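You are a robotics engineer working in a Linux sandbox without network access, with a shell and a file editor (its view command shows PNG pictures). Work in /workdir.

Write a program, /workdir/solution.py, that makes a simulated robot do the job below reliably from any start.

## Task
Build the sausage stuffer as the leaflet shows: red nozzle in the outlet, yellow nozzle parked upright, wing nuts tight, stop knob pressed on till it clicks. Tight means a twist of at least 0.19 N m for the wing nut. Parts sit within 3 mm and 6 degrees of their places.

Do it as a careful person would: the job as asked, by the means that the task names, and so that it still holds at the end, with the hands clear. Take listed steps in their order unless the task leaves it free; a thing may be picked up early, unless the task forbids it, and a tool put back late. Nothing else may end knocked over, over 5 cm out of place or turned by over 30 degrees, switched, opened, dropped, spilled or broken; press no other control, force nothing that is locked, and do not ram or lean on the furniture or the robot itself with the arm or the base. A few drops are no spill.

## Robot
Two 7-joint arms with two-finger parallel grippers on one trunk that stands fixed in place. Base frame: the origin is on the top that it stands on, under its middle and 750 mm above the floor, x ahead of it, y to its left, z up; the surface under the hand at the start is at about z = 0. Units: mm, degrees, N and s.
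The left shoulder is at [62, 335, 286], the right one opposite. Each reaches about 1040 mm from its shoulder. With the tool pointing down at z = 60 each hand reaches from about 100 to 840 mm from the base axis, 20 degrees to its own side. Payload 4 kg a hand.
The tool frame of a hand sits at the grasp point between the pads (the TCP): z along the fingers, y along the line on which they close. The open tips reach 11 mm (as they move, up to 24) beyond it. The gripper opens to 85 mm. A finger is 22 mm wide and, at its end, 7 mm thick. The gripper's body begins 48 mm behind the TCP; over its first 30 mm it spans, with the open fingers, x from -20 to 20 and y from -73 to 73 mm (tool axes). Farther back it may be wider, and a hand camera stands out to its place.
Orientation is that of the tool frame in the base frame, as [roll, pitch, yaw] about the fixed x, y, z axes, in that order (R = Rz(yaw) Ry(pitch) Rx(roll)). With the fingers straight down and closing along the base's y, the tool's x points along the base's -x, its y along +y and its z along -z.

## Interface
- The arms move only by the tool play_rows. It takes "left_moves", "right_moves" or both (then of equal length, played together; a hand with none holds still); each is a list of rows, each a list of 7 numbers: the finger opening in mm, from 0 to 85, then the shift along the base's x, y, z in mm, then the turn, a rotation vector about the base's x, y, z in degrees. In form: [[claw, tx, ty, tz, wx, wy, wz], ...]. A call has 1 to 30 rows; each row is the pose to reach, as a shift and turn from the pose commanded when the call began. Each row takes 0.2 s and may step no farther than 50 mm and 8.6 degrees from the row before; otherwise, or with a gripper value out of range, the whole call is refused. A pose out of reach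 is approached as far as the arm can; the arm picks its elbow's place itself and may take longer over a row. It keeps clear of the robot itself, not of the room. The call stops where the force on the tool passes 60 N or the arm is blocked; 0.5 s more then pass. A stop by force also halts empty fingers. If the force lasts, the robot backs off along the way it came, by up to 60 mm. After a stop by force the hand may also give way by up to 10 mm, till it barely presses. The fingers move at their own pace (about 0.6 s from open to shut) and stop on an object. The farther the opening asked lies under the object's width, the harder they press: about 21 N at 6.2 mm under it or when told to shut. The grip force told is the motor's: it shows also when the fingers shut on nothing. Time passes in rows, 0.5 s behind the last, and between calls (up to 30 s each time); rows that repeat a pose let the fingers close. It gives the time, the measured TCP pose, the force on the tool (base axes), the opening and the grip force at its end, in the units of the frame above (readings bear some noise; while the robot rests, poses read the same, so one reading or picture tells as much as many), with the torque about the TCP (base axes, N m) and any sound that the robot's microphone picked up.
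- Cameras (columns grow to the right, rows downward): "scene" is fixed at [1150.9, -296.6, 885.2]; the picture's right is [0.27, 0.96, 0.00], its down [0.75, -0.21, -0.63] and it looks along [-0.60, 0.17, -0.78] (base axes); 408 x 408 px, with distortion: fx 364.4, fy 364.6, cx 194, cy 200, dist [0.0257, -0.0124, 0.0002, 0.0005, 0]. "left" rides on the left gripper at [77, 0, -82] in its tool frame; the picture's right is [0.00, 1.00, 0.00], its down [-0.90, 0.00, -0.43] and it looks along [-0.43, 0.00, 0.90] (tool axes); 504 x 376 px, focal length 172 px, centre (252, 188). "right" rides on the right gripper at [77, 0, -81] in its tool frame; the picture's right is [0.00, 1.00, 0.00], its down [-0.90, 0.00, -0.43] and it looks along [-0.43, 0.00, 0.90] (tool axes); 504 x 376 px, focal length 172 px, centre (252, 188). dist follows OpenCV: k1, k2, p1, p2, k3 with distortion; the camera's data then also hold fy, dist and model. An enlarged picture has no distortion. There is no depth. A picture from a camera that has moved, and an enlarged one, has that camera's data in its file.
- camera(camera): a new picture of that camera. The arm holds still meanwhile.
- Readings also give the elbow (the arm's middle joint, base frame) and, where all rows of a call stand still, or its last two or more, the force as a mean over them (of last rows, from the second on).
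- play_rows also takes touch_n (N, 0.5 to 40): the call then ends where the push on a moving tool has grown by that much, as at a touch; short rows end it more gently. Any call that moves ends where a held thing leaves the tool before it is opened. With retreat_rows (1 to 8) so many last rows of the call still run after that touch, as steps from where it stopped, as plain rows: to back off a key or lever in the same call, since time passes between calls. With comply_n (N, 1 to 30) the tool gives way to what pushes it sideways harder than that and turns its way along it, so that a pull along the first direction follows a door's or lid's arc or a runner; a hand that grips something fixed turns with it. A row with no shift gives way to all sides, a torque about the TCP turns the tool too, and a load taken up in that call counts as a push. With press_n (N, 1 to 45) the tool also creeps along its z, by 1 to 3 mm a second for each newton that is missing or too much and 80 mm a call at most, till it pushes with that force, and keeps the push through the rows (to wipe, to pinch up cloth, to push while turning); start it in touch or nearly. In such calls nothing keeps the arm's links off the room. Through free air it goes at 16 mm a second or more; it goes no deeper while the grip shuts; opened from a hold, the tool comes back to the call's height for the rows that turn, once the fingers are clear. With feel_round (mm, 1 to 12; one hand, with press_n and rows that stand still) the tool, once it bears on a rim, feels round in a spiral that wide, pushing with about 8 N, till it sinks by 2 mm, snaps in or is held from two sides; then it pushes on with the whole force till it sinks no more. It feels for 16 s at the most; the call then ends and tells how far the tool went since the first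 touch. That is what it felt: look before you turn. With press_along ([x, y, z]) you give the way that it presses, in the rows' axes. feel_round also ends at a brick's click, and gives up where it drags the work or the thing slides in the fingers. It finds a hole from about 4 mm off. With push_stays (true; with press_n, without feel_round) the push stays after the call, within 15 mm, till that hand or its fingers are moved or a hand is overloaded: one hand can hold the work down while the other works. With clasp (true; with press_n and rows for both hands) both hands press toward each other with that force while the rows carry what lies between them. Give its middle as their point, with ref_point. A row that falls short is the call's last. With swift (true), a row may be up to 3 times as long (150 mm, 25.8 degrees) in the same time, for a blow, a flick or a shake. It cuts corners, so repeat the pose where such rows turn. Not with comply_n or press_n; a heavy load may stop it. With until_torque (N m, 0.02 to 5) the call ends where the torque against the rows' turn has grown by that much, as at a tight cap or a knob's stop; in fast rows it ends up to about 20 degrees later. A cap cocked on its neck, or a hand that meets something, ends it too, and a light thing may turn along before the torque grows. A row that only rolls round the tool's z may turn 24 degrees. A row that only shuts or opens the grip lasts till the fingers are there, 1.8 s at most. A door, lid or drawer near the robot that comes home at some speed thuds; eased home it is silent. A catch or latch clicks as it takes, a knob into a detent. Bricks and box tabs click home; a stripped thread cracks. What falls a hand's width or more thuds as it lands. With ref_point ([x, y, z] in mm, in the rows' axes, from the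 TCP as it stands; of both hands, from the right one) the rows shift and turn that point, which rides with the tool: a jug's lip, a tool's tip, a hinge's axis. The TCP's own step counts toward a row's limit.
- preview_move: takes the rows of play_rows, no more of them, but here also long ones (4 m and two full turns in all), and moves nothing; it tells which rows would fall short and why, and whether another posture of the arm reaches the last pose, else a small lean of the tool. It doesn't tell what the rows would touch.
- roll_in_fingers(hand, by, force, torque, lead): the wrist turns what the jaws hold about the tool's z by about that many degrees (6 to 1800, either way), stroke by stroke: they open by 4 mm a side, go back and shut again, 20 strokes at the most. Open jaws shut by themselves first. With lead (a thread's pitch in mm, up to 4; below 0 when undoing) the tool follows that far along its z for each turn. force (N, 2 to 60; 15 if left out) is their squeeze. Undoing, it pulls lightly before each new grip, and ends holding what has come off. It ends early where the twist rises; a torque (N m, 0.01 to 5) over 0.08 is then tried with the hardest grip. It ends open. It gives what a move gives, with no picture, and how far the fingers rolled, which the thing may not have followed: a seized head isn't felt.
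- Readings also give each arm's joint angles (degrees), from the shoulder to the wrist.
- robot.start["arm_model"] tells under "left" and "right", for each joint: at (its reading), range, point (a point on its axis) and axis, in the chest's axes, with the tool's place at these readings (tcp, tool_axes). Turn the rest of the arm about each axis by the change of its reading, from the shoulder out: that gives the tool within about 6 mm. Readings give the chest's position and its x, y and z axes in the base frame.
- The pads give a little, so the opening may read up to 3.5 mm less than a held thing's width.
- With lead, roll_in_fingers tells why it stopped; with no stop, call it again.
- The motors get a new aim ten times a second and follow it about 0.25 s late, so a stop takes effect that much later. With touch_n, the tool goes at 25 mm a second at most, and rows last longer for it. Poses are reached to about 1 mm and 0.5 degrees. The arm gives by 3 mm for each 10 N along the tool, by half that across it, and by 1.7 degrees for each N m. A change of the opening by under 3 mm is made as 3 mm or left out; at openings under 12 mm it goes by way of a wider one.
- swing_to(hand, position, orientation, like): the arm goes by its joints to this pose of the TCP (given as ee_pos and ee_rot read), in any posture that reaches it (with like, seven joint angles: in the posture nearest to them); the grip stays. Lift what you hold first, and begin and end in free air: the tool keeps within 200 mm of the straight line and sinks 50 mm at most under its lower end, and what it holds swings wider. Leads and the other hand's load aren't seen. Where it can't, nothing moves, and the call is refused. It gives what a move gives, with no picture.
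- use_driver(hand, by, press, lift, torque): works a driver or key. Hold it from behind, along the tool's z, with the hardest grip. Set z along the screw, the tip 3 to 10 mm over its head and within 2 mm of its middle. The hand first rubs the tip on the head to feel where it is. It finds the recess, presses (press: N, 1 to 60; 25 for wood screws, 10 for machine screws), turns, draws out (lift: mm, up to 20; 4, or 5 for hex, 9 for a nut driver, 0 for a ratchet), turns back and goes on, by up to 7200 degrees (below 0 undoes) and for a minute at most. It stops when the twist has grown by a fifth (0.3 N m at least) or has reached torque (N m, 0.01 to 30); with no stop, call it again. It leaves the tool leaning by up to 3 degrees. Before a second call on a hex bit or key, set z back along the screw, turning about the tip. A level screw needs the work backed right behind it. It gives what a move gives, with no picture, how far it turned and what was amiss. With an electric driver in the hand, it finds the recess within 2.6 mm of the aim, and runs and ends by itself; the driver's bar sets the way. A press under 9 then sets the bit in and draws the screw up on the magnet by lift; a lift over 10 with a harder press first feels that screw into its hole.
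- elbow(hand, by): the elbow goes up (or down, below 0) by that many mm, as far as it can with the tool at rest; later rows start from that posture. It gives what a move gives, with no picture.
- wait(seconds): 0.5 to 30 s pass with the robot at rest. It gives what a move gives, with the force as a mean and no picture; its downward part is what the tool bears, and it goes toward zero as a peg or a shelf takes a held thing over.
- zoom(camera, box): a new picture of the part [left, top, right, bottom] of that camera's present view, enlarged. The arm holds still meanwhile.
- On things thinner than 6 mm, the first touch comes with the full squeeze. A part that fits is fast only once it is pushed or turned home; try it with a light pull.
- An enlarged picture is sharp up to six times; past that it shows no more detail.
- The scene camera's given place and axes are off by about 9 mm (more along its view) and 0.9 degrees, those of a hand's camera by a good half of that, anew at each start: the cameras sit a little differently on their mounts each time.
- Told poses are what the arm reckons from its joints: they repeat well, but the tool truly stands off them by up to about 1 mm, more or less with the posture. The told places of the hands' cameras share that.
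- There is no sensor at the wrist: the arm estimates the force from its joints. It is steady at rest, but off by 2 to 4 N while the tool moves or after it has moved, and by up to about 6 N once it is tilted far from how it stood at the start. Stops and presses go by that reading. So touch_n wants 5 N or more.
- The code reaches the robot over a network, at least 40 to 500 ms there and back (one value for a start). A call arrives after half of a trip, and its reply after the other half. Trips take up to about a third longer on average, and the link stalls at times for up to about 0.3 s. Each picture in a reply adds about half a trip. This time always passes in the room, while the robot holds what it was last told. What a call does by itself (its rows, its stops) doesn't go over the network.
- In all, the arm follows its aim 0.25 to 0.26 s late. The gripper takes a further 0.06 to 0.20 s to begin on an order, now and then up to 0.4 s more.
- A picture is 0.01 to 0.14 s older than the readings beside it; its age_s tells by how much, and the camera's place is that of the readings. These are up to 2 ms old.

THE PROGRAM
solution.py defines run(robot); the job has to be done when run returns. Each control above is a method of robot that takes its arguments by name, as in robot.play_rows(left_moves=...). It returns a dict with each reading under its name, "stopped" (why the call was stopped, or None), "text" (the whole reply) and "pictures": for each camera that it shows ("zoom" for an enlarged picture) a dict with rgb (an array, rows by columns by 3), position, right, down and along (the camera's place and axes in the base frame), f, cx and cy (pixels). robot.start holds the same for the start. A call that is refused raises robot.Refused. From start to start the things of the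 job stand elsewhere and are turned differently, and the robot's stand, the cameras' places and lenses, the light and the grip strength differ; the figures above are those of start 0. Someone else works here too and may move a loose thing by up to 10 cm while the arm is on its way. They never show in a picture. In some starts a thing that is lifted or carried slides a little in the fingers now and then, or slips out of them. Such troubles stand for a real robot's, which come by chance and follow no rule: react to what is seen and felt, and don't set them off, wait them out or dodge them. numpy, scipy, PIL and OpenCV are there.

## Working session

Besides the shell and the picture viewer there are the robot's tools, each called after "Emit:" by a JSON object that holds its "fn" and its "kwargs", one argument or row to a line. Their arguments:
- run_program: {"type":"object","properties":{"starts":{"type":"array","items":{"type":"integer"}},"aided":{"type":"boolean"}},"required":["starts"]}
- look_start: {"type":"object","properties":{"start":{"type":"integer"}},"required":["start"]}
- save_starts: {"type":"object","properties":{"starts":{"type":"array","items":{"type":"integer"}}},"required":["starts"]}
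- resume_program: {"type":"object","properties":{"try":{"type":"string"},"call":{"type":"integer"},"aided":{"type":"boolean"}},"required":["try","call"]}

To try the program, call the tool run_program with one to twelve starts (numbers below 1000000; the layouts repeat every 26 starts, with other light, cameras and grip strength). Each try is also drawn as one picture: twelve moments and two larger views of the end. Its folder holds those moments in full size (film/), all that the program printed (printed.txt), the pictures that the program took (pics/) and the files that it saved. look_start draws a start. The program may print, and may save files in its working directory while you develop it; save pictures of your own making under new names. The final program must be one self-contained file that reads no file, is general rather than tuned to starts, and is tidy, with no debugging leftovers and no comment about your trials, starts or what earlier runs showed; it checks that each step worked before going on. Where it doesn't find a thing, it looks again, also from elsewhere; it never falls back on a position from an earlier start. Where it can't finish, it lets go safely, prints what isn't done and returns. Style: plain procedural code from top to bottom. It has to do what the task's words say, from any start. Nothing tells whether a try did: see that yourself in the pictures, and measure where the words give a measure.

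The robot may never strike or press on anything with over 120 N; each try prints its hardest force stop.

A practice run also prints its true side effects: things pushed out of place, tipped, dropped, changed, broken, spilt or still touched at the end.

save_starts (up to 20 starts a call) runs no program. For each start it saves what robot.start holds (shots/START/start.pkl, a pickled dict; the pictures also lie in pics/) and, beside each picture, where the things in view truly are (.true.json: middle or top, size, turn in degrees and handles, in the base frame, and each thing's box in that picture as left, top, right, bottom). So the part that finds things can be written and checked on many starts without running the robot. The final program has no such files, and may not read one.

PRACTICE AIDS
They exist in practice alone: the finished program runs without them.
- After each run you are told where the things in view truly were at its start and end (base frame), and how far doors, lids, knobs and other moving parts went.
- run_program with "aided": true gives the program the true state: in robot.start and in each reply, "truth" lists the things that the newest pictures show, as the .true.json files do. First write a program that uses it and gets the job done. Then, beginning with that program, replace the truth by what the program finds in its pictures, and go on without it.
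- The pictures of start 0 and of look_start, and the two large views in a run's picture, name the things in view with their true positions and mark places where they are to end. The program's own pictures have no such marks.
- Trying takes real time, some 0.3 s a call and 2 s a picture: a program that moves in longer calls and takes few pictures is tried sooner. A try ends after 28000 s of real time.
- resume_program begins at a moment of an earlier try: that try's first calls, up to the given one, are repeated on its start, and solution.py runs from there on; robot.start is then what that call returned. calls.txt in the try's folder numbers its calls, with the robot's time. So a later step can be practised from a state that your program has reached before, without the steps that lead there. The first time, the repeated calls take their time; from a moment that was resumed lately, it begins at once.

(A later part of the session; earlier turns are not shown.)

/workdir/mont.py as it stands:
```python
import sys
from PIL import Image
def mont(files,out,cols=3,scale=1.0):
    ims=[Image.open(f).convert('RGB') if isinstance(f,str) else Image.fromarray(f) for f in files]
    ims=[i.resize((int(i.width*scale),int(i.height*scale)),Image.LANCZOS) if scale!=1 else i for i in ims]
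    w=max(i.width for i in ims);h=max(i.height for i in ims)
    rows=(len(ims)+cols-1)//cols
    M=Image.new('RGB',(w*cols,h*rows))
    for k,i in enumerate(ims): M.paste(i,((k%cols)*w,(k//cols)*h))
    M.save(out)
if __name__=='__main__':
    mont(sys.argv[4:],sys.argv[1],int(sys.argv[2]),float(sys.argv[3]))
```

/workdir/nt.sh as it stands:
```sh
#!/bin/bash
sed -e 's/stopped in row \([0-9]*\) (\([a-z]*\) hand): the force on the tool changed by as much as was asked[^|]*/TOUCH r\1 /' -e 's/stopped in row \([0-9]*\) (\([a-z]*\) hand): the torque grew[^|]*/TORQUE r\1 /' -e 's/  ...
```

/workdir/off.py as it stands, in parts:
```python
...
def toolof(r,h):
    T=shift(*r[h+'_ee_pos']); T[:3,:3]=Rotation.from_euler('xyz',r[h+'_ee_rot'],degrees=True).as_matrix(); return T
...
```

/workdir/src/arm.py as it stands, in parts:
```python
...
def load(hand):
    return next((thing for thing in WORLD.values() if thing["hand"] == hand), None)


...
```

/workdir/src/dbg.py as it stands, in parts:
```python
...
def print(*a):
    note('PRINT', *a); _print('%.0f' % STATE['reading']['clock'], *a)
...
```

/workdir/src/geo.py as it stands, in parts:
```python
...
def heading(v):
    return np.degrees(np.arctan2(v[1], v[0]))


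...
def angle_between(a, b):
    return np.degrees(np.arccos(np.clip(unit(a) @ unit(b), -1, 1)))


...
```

```bash
cd /workdir; for s in 124 113 117; do echo == $s; ./nt.sh runs/019_start$s/notes.txt | sed -n '/checkpoint crank/,/PRINT/p' | cut -c1-200; done
```

```text
== 124
[370 998s] checkpoint crank cpu 171
[370 998s] take crank right cost 8.77 span 26 lean 1.38
[372 1007s] confirm crank [ 0.39 -0.03 -1.2 -0.15 -0.24 -0.05] 1.05 [-198.66 -175.74 10.01 -68.72 -68.28 70.15]
[375 1013s] confirm crank [-0.19 -1.99 0.58 -1.02 0.1 0.53] 0.98 [-199.2 -175.92 12.01 -69.91 -68.71 69.99]
[377 1017s] width 25.90 off [-0.36 0.01 0.49 -0.25 -0.07 -0.09] F [ 0.9 -0.9 -0.6]
[380 1023s] bed [-0.05 0.44 -0.42 -0. -0. 0.08] 0.92
[381 1023s] held crank [-0.13 0.14 0.23] [-0.42 -0.16 0.48] 0.96
[381 1023s] miss [ 15.7 -15.23 -0.35] 0.76
[383 1028s] line crank held [-0.1 -0.23 0.02] [-0.1 0.49 -0.44] 0.86 head [-0.15 0.38 0.15] 1.03
[383 1028s] miss [ 0.44 -0.92 0.07] 0.74
[385 1030s] line crank held [-0.09 0.08 0.24] [-0.11 0. 0.05] 0.89 head [ 0.1 0.01 -0.02] 1.07
[385 1030s] miss [-0.11 -0.18 0.24] 0.24
[386 1036s] slide crank short -0.57 F [ 3.5 -2.4 -1.8] w 25.90
[389 1040s] inspect crank 0.95 gap 4.41 tilt 2.45 [ -59.08 -1.45 202.71 -129.69 0.36 124.34]
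[391 1044s] bed [ 0.27 -0.36 -0.17 0. 0. -0.44] 0.91
[392 1044s] inspect crank 0.81 gap 3.77 tilt 1.55 [ -57.76 -0.18 201.97 128.47 1.03 -125.49]
[394 1052s] bed [-0.71 -0.26 0.44 -0. -0. 0.01] 0.89
[395 1052s] inspect crank 0.88 gap 4.51 tilt 2.37 [ -59.62 -0.33 203.58 129.47 1.34 -124.62]
[395 1052s] PRINT crank: it sits 4.5 mm and 2 degrees off its place
== 113
[333 748s] checkpoint crank cpu 115
[333 748s] take crank right cost 8.40 span 26 lean 1.72
[335 755s] confirm crank [-0.93 0.23 -0.32 -0.63 0.32 0.28] 1.02 [-200.57 -175.25 12.21 -69.76 -67.99 70.43]
[338 759s] confirm crank [ 0.14 -0.58 -0.01 -0.69 0.09 -0. ] 1.00 [-200.56 -175.09 12.79 -70.31 -68.44 70.05]
[339 762s] width 26.10 off [ 0.18 0.25 -0.36 -0.01 -0.83 -0.02] F [-1.1 -0.1 -1.2]
[342 767s] bed [-0.46 0.15 0.02 -0. -0. 0.19] 0.80
[343 767s] held crank [-0.35 -0.15 -0.25] [-0.44 -0.21 0.02] 0.94
[343 767s] miss [ 15.23 -13.76 -1.04] 0.92
[345 770s] line crank held [-0.11 0.1 0.19] [-0.4 -0.43 -0.19] 0.82 head [-0.02 -0.4 0.1 ] 1.01
[345 770s] miss [-0.3 0.65 -0.05] 0.40
[346 775s] slide crank short -0.40 F [ 3.3 -0.6 -4.9] w 26.10
[349 779s] inspect crank 0.91 gap 5.05 tilt 2.65 [ -59.85 -0.09 202.59 -129.37 1.59 124.16]
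[351 782s] bed [ 0.69 0.04 0.01 0. 0. -0.34] 0.85
[352 782s] inspect crank 0.78 gap 4.65 tilt 2.26 [ -59.08 0.92 202.29 -129.66 0.62 124.73]
[354 789s] bed [-0.87 -0.08 0.36 0. 0. -0.11] 0.89
[355 789s] inspect crank 0.87 gap 5.02 tilt 2.50 [ -60.35 0.54 203.77 -129.99 0.21 124.45]
[355 789s] PRINT crank: it sits 5.0 mm and 3 degrees off its place
== 117
[368 795s] checkpoint crank cpu 152
[368 795s] take crank right cost 7.35 span 26 lean 2.25
[370 800s] confirm crank [ 0.18 -0.77 -0.18 -0.72 0.51 0.22] 1.03 [-199.6 -175.11 12.34 -69.92 -67.52 70.75]
[373 805s] confirm crank [-0.02 -0.69 0.01 -0.67 0.22 0.1 ] 1.02 [-199.6 -175.11 13.03 -70.59 -67.81 70.35]
[375 808s] width 25.90 off [ 0.3 -0.01 -0.19 -0.13 0.12 0.13] F [-1. -1.2 -1.1]
[378 812s] bed [-0.44 0.43 1.02 -0. 0. 0.07] 0.75
[379 812s] held crank [0.07 0.3 0.39] [-0.61 -0.23 0.49] 0.93
[379 812s] miss [ 15.19 -15. -0.42] 1.00
[381 815s] line crank held [-0.04 -0.11 0.31] [-0.66 0.29 -0.38] 0.86 head [-0.3 0.38 0.04] 0.98
[381 815s] miss [-0.23 -0.18 -0.44] 0.91
[383 817s] line crank held [-0.18 0.06 0.01] [-0.39 0.04 -0.24] 0.82 head [-0.13 0.16 0.03] 1.00
[383 817s] miss [-0.11 0.11 0.04] 0.47
[384 822s] slide crank short -1.39 F [-1.8 -1.8 -0.3] w 25.90
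[387 826s] inspect crank 0.96 gap 3.17 tilt 2.17 [ -57.04 -1.1 202.45 129.47 -0.88 -124.82]
[389 829s] bed [ 0.83 -0.23 -0.59 0. 0. -0.25] 0.86
[390 829s] inspect crank 0.79 gap 2.77 tilt 2.23 [ -56.52 -0.27 202.5 129.16 -0.36 -124.46]
[392 835s] bed [-0.18 0.29 -0.24 -0. 0. -0.16] 0.88
[393 835s] inspect crank 0.87 gap 3.11 tilt 2.17 [ -57.71 -0.87 203.68 128.97 -0.34 -124.49]
[393 835s] PRINT crank: it sits 3.1 mm and 2 degrees off its place
```

```bash
cd /workdir && for s in 107 109; do echo == $s; ./nt.sh runs/019_start$s/notes.txt | sed -n '/checkpoint nut 2/,/Traceback/p' | grep -v "miss\|line\|confirm" | cut -c1-170 | tail -32; done
```

```text
== 107
[214 506s] checkpoint nut 2 cpu 103
[214 506s] take nut 2 right cost 2.73 span 18 lean 0.07
[221 524s] width 17.90 off [-0.2 0.48 -0.12 0.06 -0.25 0.06] F [-1.5 -0.5 -0.9]
[224 531s] bed [-0.39 -0.45 -0.54 -0. 0. -0.12] 1.02
[225 531s] held nut [-0.6 -0.95 0.34] [ 0.74 -0.31 3.24] 0.84
[234 545s] slide nut 2 short 0.08 F [-0.5 -1.2 2.7] w 17.60
[236 551s] nut nut 2 [ 0.13 -67.85 196.4 -1.32 -0.11 75.43] 1.11
[239 563s] nut nut 2 [ -0.02 -67.36 195.48 -0.01 -0.03 -94.28] 1.17
[239 563s] stroke nut 2 turned 169.50 advance 169.71 False depth 5.78 T [0.19, 0.08, 0.01]
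[242 574s] nut nut 2 [ -0.07 -67.63 195.22 0.02 0.02 85.8 ] 1.16
[242 574s] stroke nut 2 turned 180.20 advance 179.92 False depth 5.52 T [-0.06, 0.09, 0.16]
[245 585s] nut nut 2 [ -0.01 -67.64 194.62 -0.05 0.03 -94.25] 1.17
[245 585s] stroke nut 2 turned 180.50 advance 180.05 False depth 4.92 T [-0.18, 0.29, 0.29]
[248 595s] nut nut 2 [ -0.08 -67.51 193.91 0.01 0.04 85.09] 1.18
[248 595s] stroke nut 2 turned 180.70 advance 180.66 False depth 4.21 T [-0.13, -0.06, 0.16]
[251 606s] nut nut 2 [ 0.1 -67.47 193.65 -0.04 0.02 -95.04] 1.18
[251 606s] stroke nut 2 turned 179.70 advance 180.13 False depth 3.95 T [0.13, 0.08, 0.19]
[254 616s] nut nut 2 [ 0.05 -67.65 192.78 0.02 0.02 84.26] 1.19
[254 616s] stroke nut 2 turned 179.80 advance 180.70 False depth 3.08 T [-0.43, -0.02, 0.12]
[257 627s] nut nut 2 [ 0.09 -67.58 192.03 -0.01 -0.01 -95.04] 1.19
[257 627s] stroke nut 2 turned 178.90 advance 179.30 False depth 2.33 T [-0.03, -0.04, 0.24]
[260 637s] nut nut 2 [ 0.1 -67.69 191.38 -0. 0.01 85.58] 1.20
[260 637s] stroke nut 2 turned 179.50 advance 179.38 False depth 1.68 T [0.07, 0.16, 0.06]
[263 647s] nut nut 2 [ 0.17 -67.61 190.83 0.02 0.01 -95.49] 1.20
[263 647s] stroke nut 2 turned 180.40 advance 181.07 False depth 1.13 T [-0.05, 0.01, 0.09]
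[266 661s] nut nut 2 [ 0.36 -67.85 190.27 0.05 0.02 85.69] 1.19
[266 661s] stroke nut 2 turned 178.80 advance 178.82 False depth 0.57 T [0.08, 0.07, 0.08]
[272 676s] nut nut 1 [ -0.53 64.57 188.47 -0.03 -0.01 -102.68] 0.42
[272 676s] PRINT tightening: it does not show on its rod
[275 682s] nut nut 2 [ 0.39 -67.7 189.8 0. 0.01 77.41] 0.41
[275 682s] PRINT tightening: it does not show on its rod
[276 684s] Traceback (most recent call last):
== 109
[219 491s] checkpoint nut 2 cpu 100
[219 491s] take nut 2 right cost 3.12 span 18 lean 0.36
[226 511s] width 18.10 off [-0.07 -0.13 0.38 0.07 -0.02 -0.07] F [ 1. -0.5 1.4]
[229 518s] bed [-1.94 0.07 -0.85 -0. -0. 1.63] 0.89
[230 518s] held nut [-0.21 -0.15 0.39] [-0.03 -0.23 -0.1 ] 1.28
[237 528s] slide nut 2 short -0.48 F [-0.2 -1.4 4.4] w 18.10
[239 534s] nut nut 2 [ -0.4 -66.23 195.85 -0.45 -0.14 72.03] 1.17
[242 546s] nut nut 2 [ -0.34 -66.14 195.34 -0.05 0.02 -108.23] 1.20
[242 546s] stroke nut 2 turned 180.30 advance 180.25 False depth 5.64 T [0.16, 0.49, 0.21]
[245 557s] nut nut 2 [ -0.45 -65.69 193.87 -0.02 0.01 71.36] 1.18
[245 557s] stroke nut 2 turned 180.30 advance 180.41 False depth 4.17 T [0.09, 0.37, 0.17]
[248 567s] nut nut 2 [ -0.74 -66. 193.7 -0.01 0.04 -109.32] 1.17
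[248 567s] stroke nut 2 turned 180.10 advance 180.69 False depth 4.00 T [0.04, 0.55, 0.29]
[251 577s] nut nut 2 [ -0.72 -66.01 193.12 0.05 0.02 70.7 ] 1.20
[251 577s] stroke nut 2 turned 179.50 advance 179.98 False depth 3.42 T [-0.07, 0.63, 0.13]
[254 587s] nut nut 2 [ -0.75 -65.87 192.11 -0.03 0.02 -109.34] 1.20
[254 587s] stroke nut 2 turned 179.50 advance 180.04 False depth 2.41 T [0.09, 0.26, -0.01]
[257 597s] nut nut 2 [ -0.74 -65.79 191.75 0.05 0.01 70.66] 1.20
[257 597s] stroke nut 2 turned 179.30 advance 179.99 False depth 2.05 T [0.25, 0.42, 0.11]
[260 607s] nut nut 2 [ -0.73 -65.76 190.92 -0. 0.05 -109.09] 1.21
[260 607s] stroke nut 2 turned 179.20 advance 179.76 False depth 1.22 T [0.1, 0.54, 0.11]
[263 621s] nut nut 2 [ -0.56 -66.25 191.42 0.08 0.02 71.48] 1.20
[263 621s] stroke nut 2 turned 179.20 advance 179.43 False depth 1.72 T [0.0, 0.21, 0.23]
[267 631s] nut nut 1 [ -5.89 66.95 190.15 -0. -0.02 -19.15] 0.16
[267 631s] PRINT tightening: it does not show on its rod
[270 638s] nut nut 2 [ 0.03 -66.24 190.68 0.02 0.07 71.89] 1.29
[273 650s] nut nut 2 [ -0.09 -66.4 190.14 0.02 -0.01 -107.93] 1.22
[273 650s] stroke nut 2 turned 179.80 advance 179.81 False depth 0.44 T [0.04, 0.2, 0.22]
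[273 650s] Traceback (most recent call last):
```

```bash
cd /workdir && ls runs/019_start107/o_027* runs/019_start109/o_026* runs/019_start104/o_02[6-9]* | tr '\n' ' '; python3 mont.py /tmp/a.png 3 0.9 runs/019_start107/o_027*.jpg runs/019_start109/o_0267*.jpg runs/019_start113/o_03{45,49,52}*.jpg
```

```text
runs/019_start104/o_0274_3.jpg runs/019_start104/o_0277_4.jpg runs/019_start104/o_0287_5.jpg runs/019_start104/o_0290_6.jpg runs/019_start104/o_0296_7.jpg runs/019_start104/o_0298_8.jpg runs/019_start107/o_0272_2.jpg runs/019_start107/o_0275_3.jpg runs/019_start109/o_0267_4.jpg 
```

View /tmp/a.png

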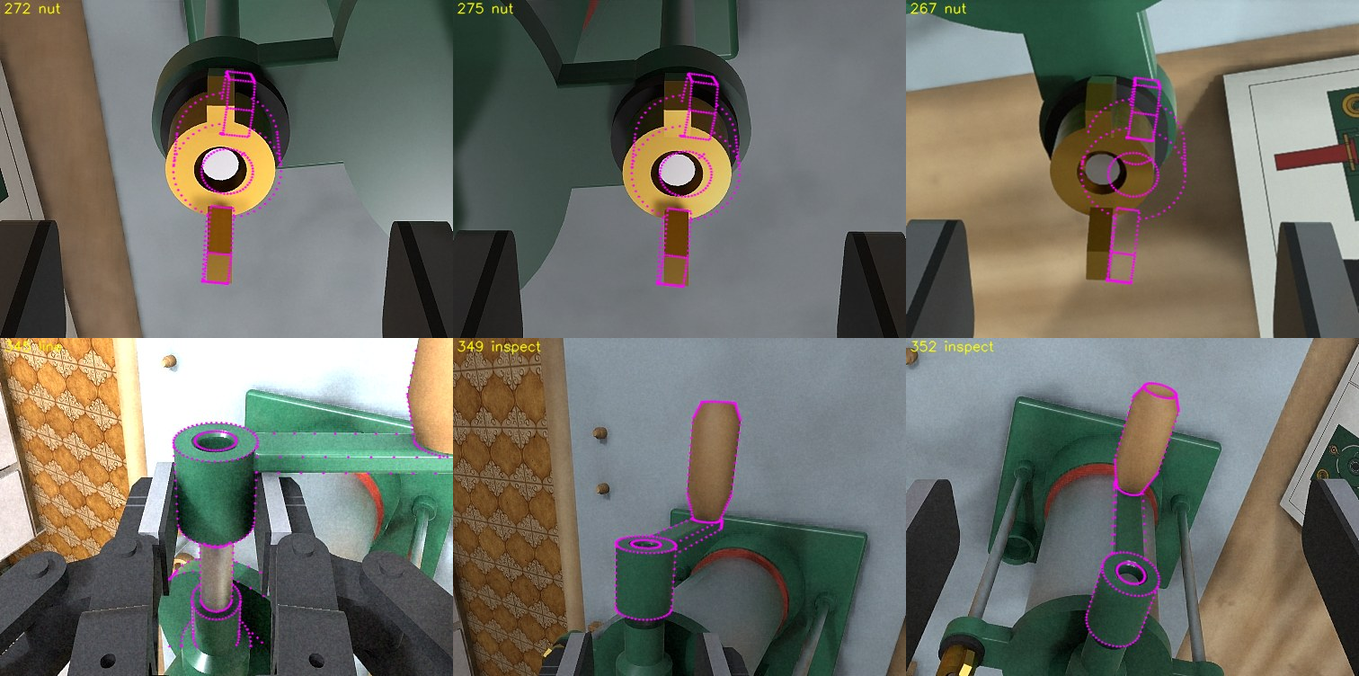

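```bash
cd /workdir && cat > fl.py <<'E'
import sys,pickle,glob
from off import *
log=pickle.load(open(glob.glob(f'/workdir/runs/{sys.argv[1]}/log.pkl')[0],'rb')); a,b=map(int,sys.argv[2:4])
for i,(n,kw,r) in enumerate(log,1):
    if a<=i<=b and 'left_width' in r:
        h='left' if 'left_moves' in kw or kw.get('hand')=='left' else 'right'; T=toolof(r,h); rows=kw.get(h+'_moves',[])
        print(i,'%.0f'%r['clock'],h[0],len(rows),{k:v for k,v in kw.items() if 'moves' not in k and n=='play_rows'} or '',T[:3,3].round(1),'cam %.0f lean %.0f'%(heading(T[:3,0]),angle_between(T[:3,2],-Z)),'F',r[h+'_wrist_force'],'Tz',r[h+'_torque'][2],'w',r[h+'_width'],*([np.round(r[h+'_joint angles']).astype(int).tolist()] if len(sys.argv)>4 else []),(r['stopped'] or '')[:60],'REACH' if 'out of reach' in r['text'] else '')
E
python3 fl.py 019_start104 225 278; ./nt.sh runs/019_start104/notes.txt | sed -n '/checkpoint nut 1/,/PRINT/p' | grep -E "bed \[|nut nut" | cut -c1-120
```

```text
225 420 l 7 {'touch_n': 8} [157.9  27.6  48.9] cam -89 lean 19 F [-1.1, 1.5, 7.2] Tz 0.24 w 4.0  
226 422 l 2  [158.   27.6  48.9] cam -89 lean 19 F [0.0, 0.7, 1.3] Tz 0.16 w 14.8  
227 424 l 6  [157.8  13.2  89.5] cam -89 lean 19 F [0.0, 0.6, -0.8] Tz -0.22 w 14.8  
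228 430 l 20  [319.8 450.3 409.6] cam 20 lean 0 F [0.4, 1.6, -1.0] Tz -0.17 w 14.8  
229 435 r 21  [157.1  48.3  87.3] cam 90 lean 0 F [0.5, 1.5, -1.9] Tz -0.03 w 32.8  
231 437 r 4  [157.8  47.   70.2] cam 90 lean 0 F [1.2, 0.2, -1.5] Tz -0.03 w 32.8  
232 440 r 9 {'touch_n': 10} [157.7  46.5  38. ] cam 90 lean 0 F [0.7, 2.3, -1.5] Tz -0.02 w 32.8  
234 441 r 2  [157.9  46.5  38.2] cam 90 lean 0 F [1.1, 1.2, -1.0] Tz -0.04 w 18.0  
235 443 r 6  [158.5  47.   67.8] cam 90 lean 0 F [0.5, 0.4, -1.2] Tz -0.13 w 18.0  
236 448 r 19  [ 412.9 -182.4  266.1] cam 113 lean 0 F [1.2, 0.6, -1.8] Tz -0.05 w 18.0  
239 451 r 5  [ 413.1 -181.8  244.4] cam 113 lean 1 F [0.0, 0.1, -0.3] Tz -0.01 w 18.0  
241 454 r 6 {'touch_n': 10} [ 413.1 -182.1  235.4] cam 113 lean 1 F [-1.5, 0.1, 3.8] Tz -0.04 w 18.0  
242 459 r 9 {'press_n': 4} [ 412.9 -181.7  234.7] cam -67 lean 1 F [-0.4, 0.5, 3.9] Tz 0.08 w 18.0  
244 466 r 16  [ 413.  -181.3  234.3] cam 114 lean 0 F [1.7, 1.2, -1.7] Tz -0.05 w 18.0  
245 471 r 9 {'until_torque': 0.6, 'press_n': 4} [ 413.3 -181.8  233.5] cam -66 lean 0 F [0.1, 1.7, 2.0] Tz 0.13 w 18.0  
247 478 r 16  [ 413.1 -180.8  233.7] cam 113 lean 0 F [-0.5, 0.2, -1.1] Tz 0.03 w 18.0  
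248 481 r 9 {'until_torque': 0.6} [ 413.3 -182.2  233.2] cam -68 lean 0 F [-0.4, -2.0, -1.2] Tz 0.09 w 18.0  
250 488 r 16  [ 413.1 -181.4  233.7] cam 113 lean 0 F [-1.2, -0.3, -1.5] Tz 0.0 w 18.0  
251 490 r 9 {'until_torque': 0.6} [ 413.2 -181.6  232.8] cam -68 lean 0 F [-1.4, -2.3, -0.9] Tz 0.08 w 18.0  
253 498 r 16  [ 412.9 -180.7  232.9] cam 113 lean 0 F [2.0, 0.8, -1.9] Tz 0.12 w 18.0  
254 501 r 9 {'until_torque': 0.6} [ 413.3 -182.   232.4] cam -68 lean 0 F [1.5, -3.1, -0.7] Tz 0.03 w 18.0  
256 507 r 16  [ 413.5 -181.3  231.7] cam 112 lean 0 F [-1.0, 1.7, -1.4] Tz 0.12 w 18.0  
257 510 r 9 {'until_torque': 0.6} [ 412.8 -181.7  231.3] cam -67 lean 0 F [-0.1, -3.4, -2.2] Tz 0.17 w 18.0  
259 516 r 16  [ 413.  -180.6  231.5] cam 113 lean 0 F [0.5, 0.5, -0.2] Tz 0.08 w 18.0  
260 519 r 9 {'until_torque': 0.6} [ 413.2 -182.3  230.7] cam -67 lean 0 F [3.3, -3.1, -2.1] Tz 0.05 w 18.0  
262 526 r 16  [ 413.  -181.3  230.8] cam 112 lean 0 F [1.3, 1.2, -0.2] Tz 0.08 w 18.0  
263 529 r 9 {'until_torque': 0.6} [ 413.  -181.6  230.2] cam -67 lean 0 F [-0.6, -3.0, -0.9] Tz 0.06 w 18.0  
265 535 r 16  [ 413.1 -181.   231. ] cam 113 lean 0 F [2.1, 2.4, 0.0] Tz 0.05 w 18.0  
266 538 r 9 {'until_torque': 0.6} [ 413.1 -181.9  230.5] cam -67 lean 0 F [0.0, -3.3, -1.6] Tz 0.04 w 18.0  
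268 544 r 16  [ 413.  -180.7  230. ] cam 113 lean 0 F [0.7, -0.1, -1.1] Tz 0.1 w 18.0  
269 547 r 9 {'until_torque': 0.6} [ 413.  -181.8  229.5] cam -67 lean 0 F [1.5, -3.4, -2.3] Tz 0.09 w 18.0  
271 549 r 2  [ 412.9 -181.2  229.8] cam -67 lean 0 F [0.6, 0.0, -0.4] Tz 0.13 w 43.6  
272 550 r 5  [ 412.9 -181.1  275.1] cam -67 lean 0 F [-0.2, 1.4, -1.2] Tz 0.1 w 43.6  
273 561 r 22  [573.6 100.8  88.7] cam -14 lean 0 F [0.5, 1.3, -0.5] Tz 0.03 w 15.6  
275 563 r 4  [574.2 101.9  71.4] cam -12 lean 0 F [-0.2, 1.6, -0.9] Tz 0.12 w 15.6  
276 566 r 9 {'touch_n': 10} [574.1 101.4  38.5] cam -12 lean 0 F [1.2, 1.8, -0.8] Tz 0.0 w 15.6  
278 568 r 2  [574.1 101.5  38.3] cam -12 lean 0 F [-0.4, 0.7, -1.4] Tz -0.04 w 4.0  
[237 448s] bed [ 0.08 -0.07 0.73 -0. -0. -0.39] 0.93
[240 451s] line nut 1 held [-0.21 -0.13 -0.11] [ 0.21 0.14 -0.03] 1.24 bed [-0. 0. 0.] 0.77
[243 459s] nut nut 1 [ 0. 65.29 196.27 -1.07 -0.22 68.57] 1.12
[246 471s] nut nut 1 [ -0.09 65.17 195.3 -0.05 0.08 -111.54] 1.15
[249 481s] nut nut 1 [ -0.12 65.15 195.09 0.08 0.04 67.97] 1.17
[252 490s] nut nut 1 [ -0. 65.43 194.62 -0.08 0.09 -112.02] 1.18
[255 501s] nut nut 1 [ -0.06 65.16 193.56 0.08 0.03 67.12] 1.17
[258 510s] nut nut 1 [ 0.01 65.47 193.12 -0.06 0.08 -111.9 ] 1.18
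[261 519s] nut nut 1 [ 0.01 65.33 192.41 0.08 0.05 67.83] 1.19
[264 529s] nut nut 1 [ 0.05 65.44 192.06 -0.07 0.07 -111.82] 1.19
[267 538s] nut nut 1 [ 0.11 65.39 191.35 0.07 0.05 68.48] 1.20
[270 547s] nut nut 1 [ 0.13 65.32 190.57 -0.05 0.07 -112.31] 1.20
[295 603s] bed [-0.17 -0.39 -0.08 0. -0. 0.16] 0.93
[298 606s] line nut 2 held [0.23 0.1 0.48] [-0.22 0.1 0.14] 1.20 bed [-0.31 0.45 -0.01] 1.03
[300 607s] line nut 2 held [-0.42 0.02 -0.09] [-0.31 0.06 -0.06] 1.20 bed [ 0.01 -0.06 0.02] 1.12
[303 615s] nut nut 2 [ -0.52 -66.01 196.89 1.25 -0.99 74.11] 1.12
[306 626s] nut nut 2 [ -0.36 -66.11 196.2 -0.11 0.1 -106.28] 1.18
[309 639s] nut nut 2 [ -0.3 -66.41 195.6 0.11 0.08 73.58] 1.14
[312 649s] nut nut 2 [ 0.03 -66.76 195.76 -0.09 0.16 -107.1 ] 1.16
[315 660s] nut nut 2 [ 0.39 -66.7 194.69 0.11 0.12 73.25] 1.16
[318 670s] nut nut 2 [ 0.37 -66.71 194.49 -0.02 0.01 -89.54] 0.21
```

```bash
cd /workdir && ls && wc -l src/*.py
```

```text
bedP.pkl
bedP2.pkl
body.py
build.py
cal009.pkl
dry.sh
fl.py
kin0.py
lib0.py
m2.py
m3.py
m_bed.py
m_fin.py
m_parts.py
mfit.py
mont.py
mrun.py
nt.sh
off.py
pics
runs
shots
sim.py
solution.py
src
start0
t.py
t2.py
t3.py
t4.py
t5.py
t6.py
t7.py
t8.py
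tr.py
why.py
   311 src/arm.py
    55 src/dbg.py
    80 src/ex0.py
   186 src/ex1.py
   158 src/ex2.py
    18 src/ex3.py
   212 src/find.py
   257 src/geo.py
   131 src/grip.py
   556 src/job.py
   134 src/parts.py
   223 src/scene.py
   210 src/see.py
  2531 total
```

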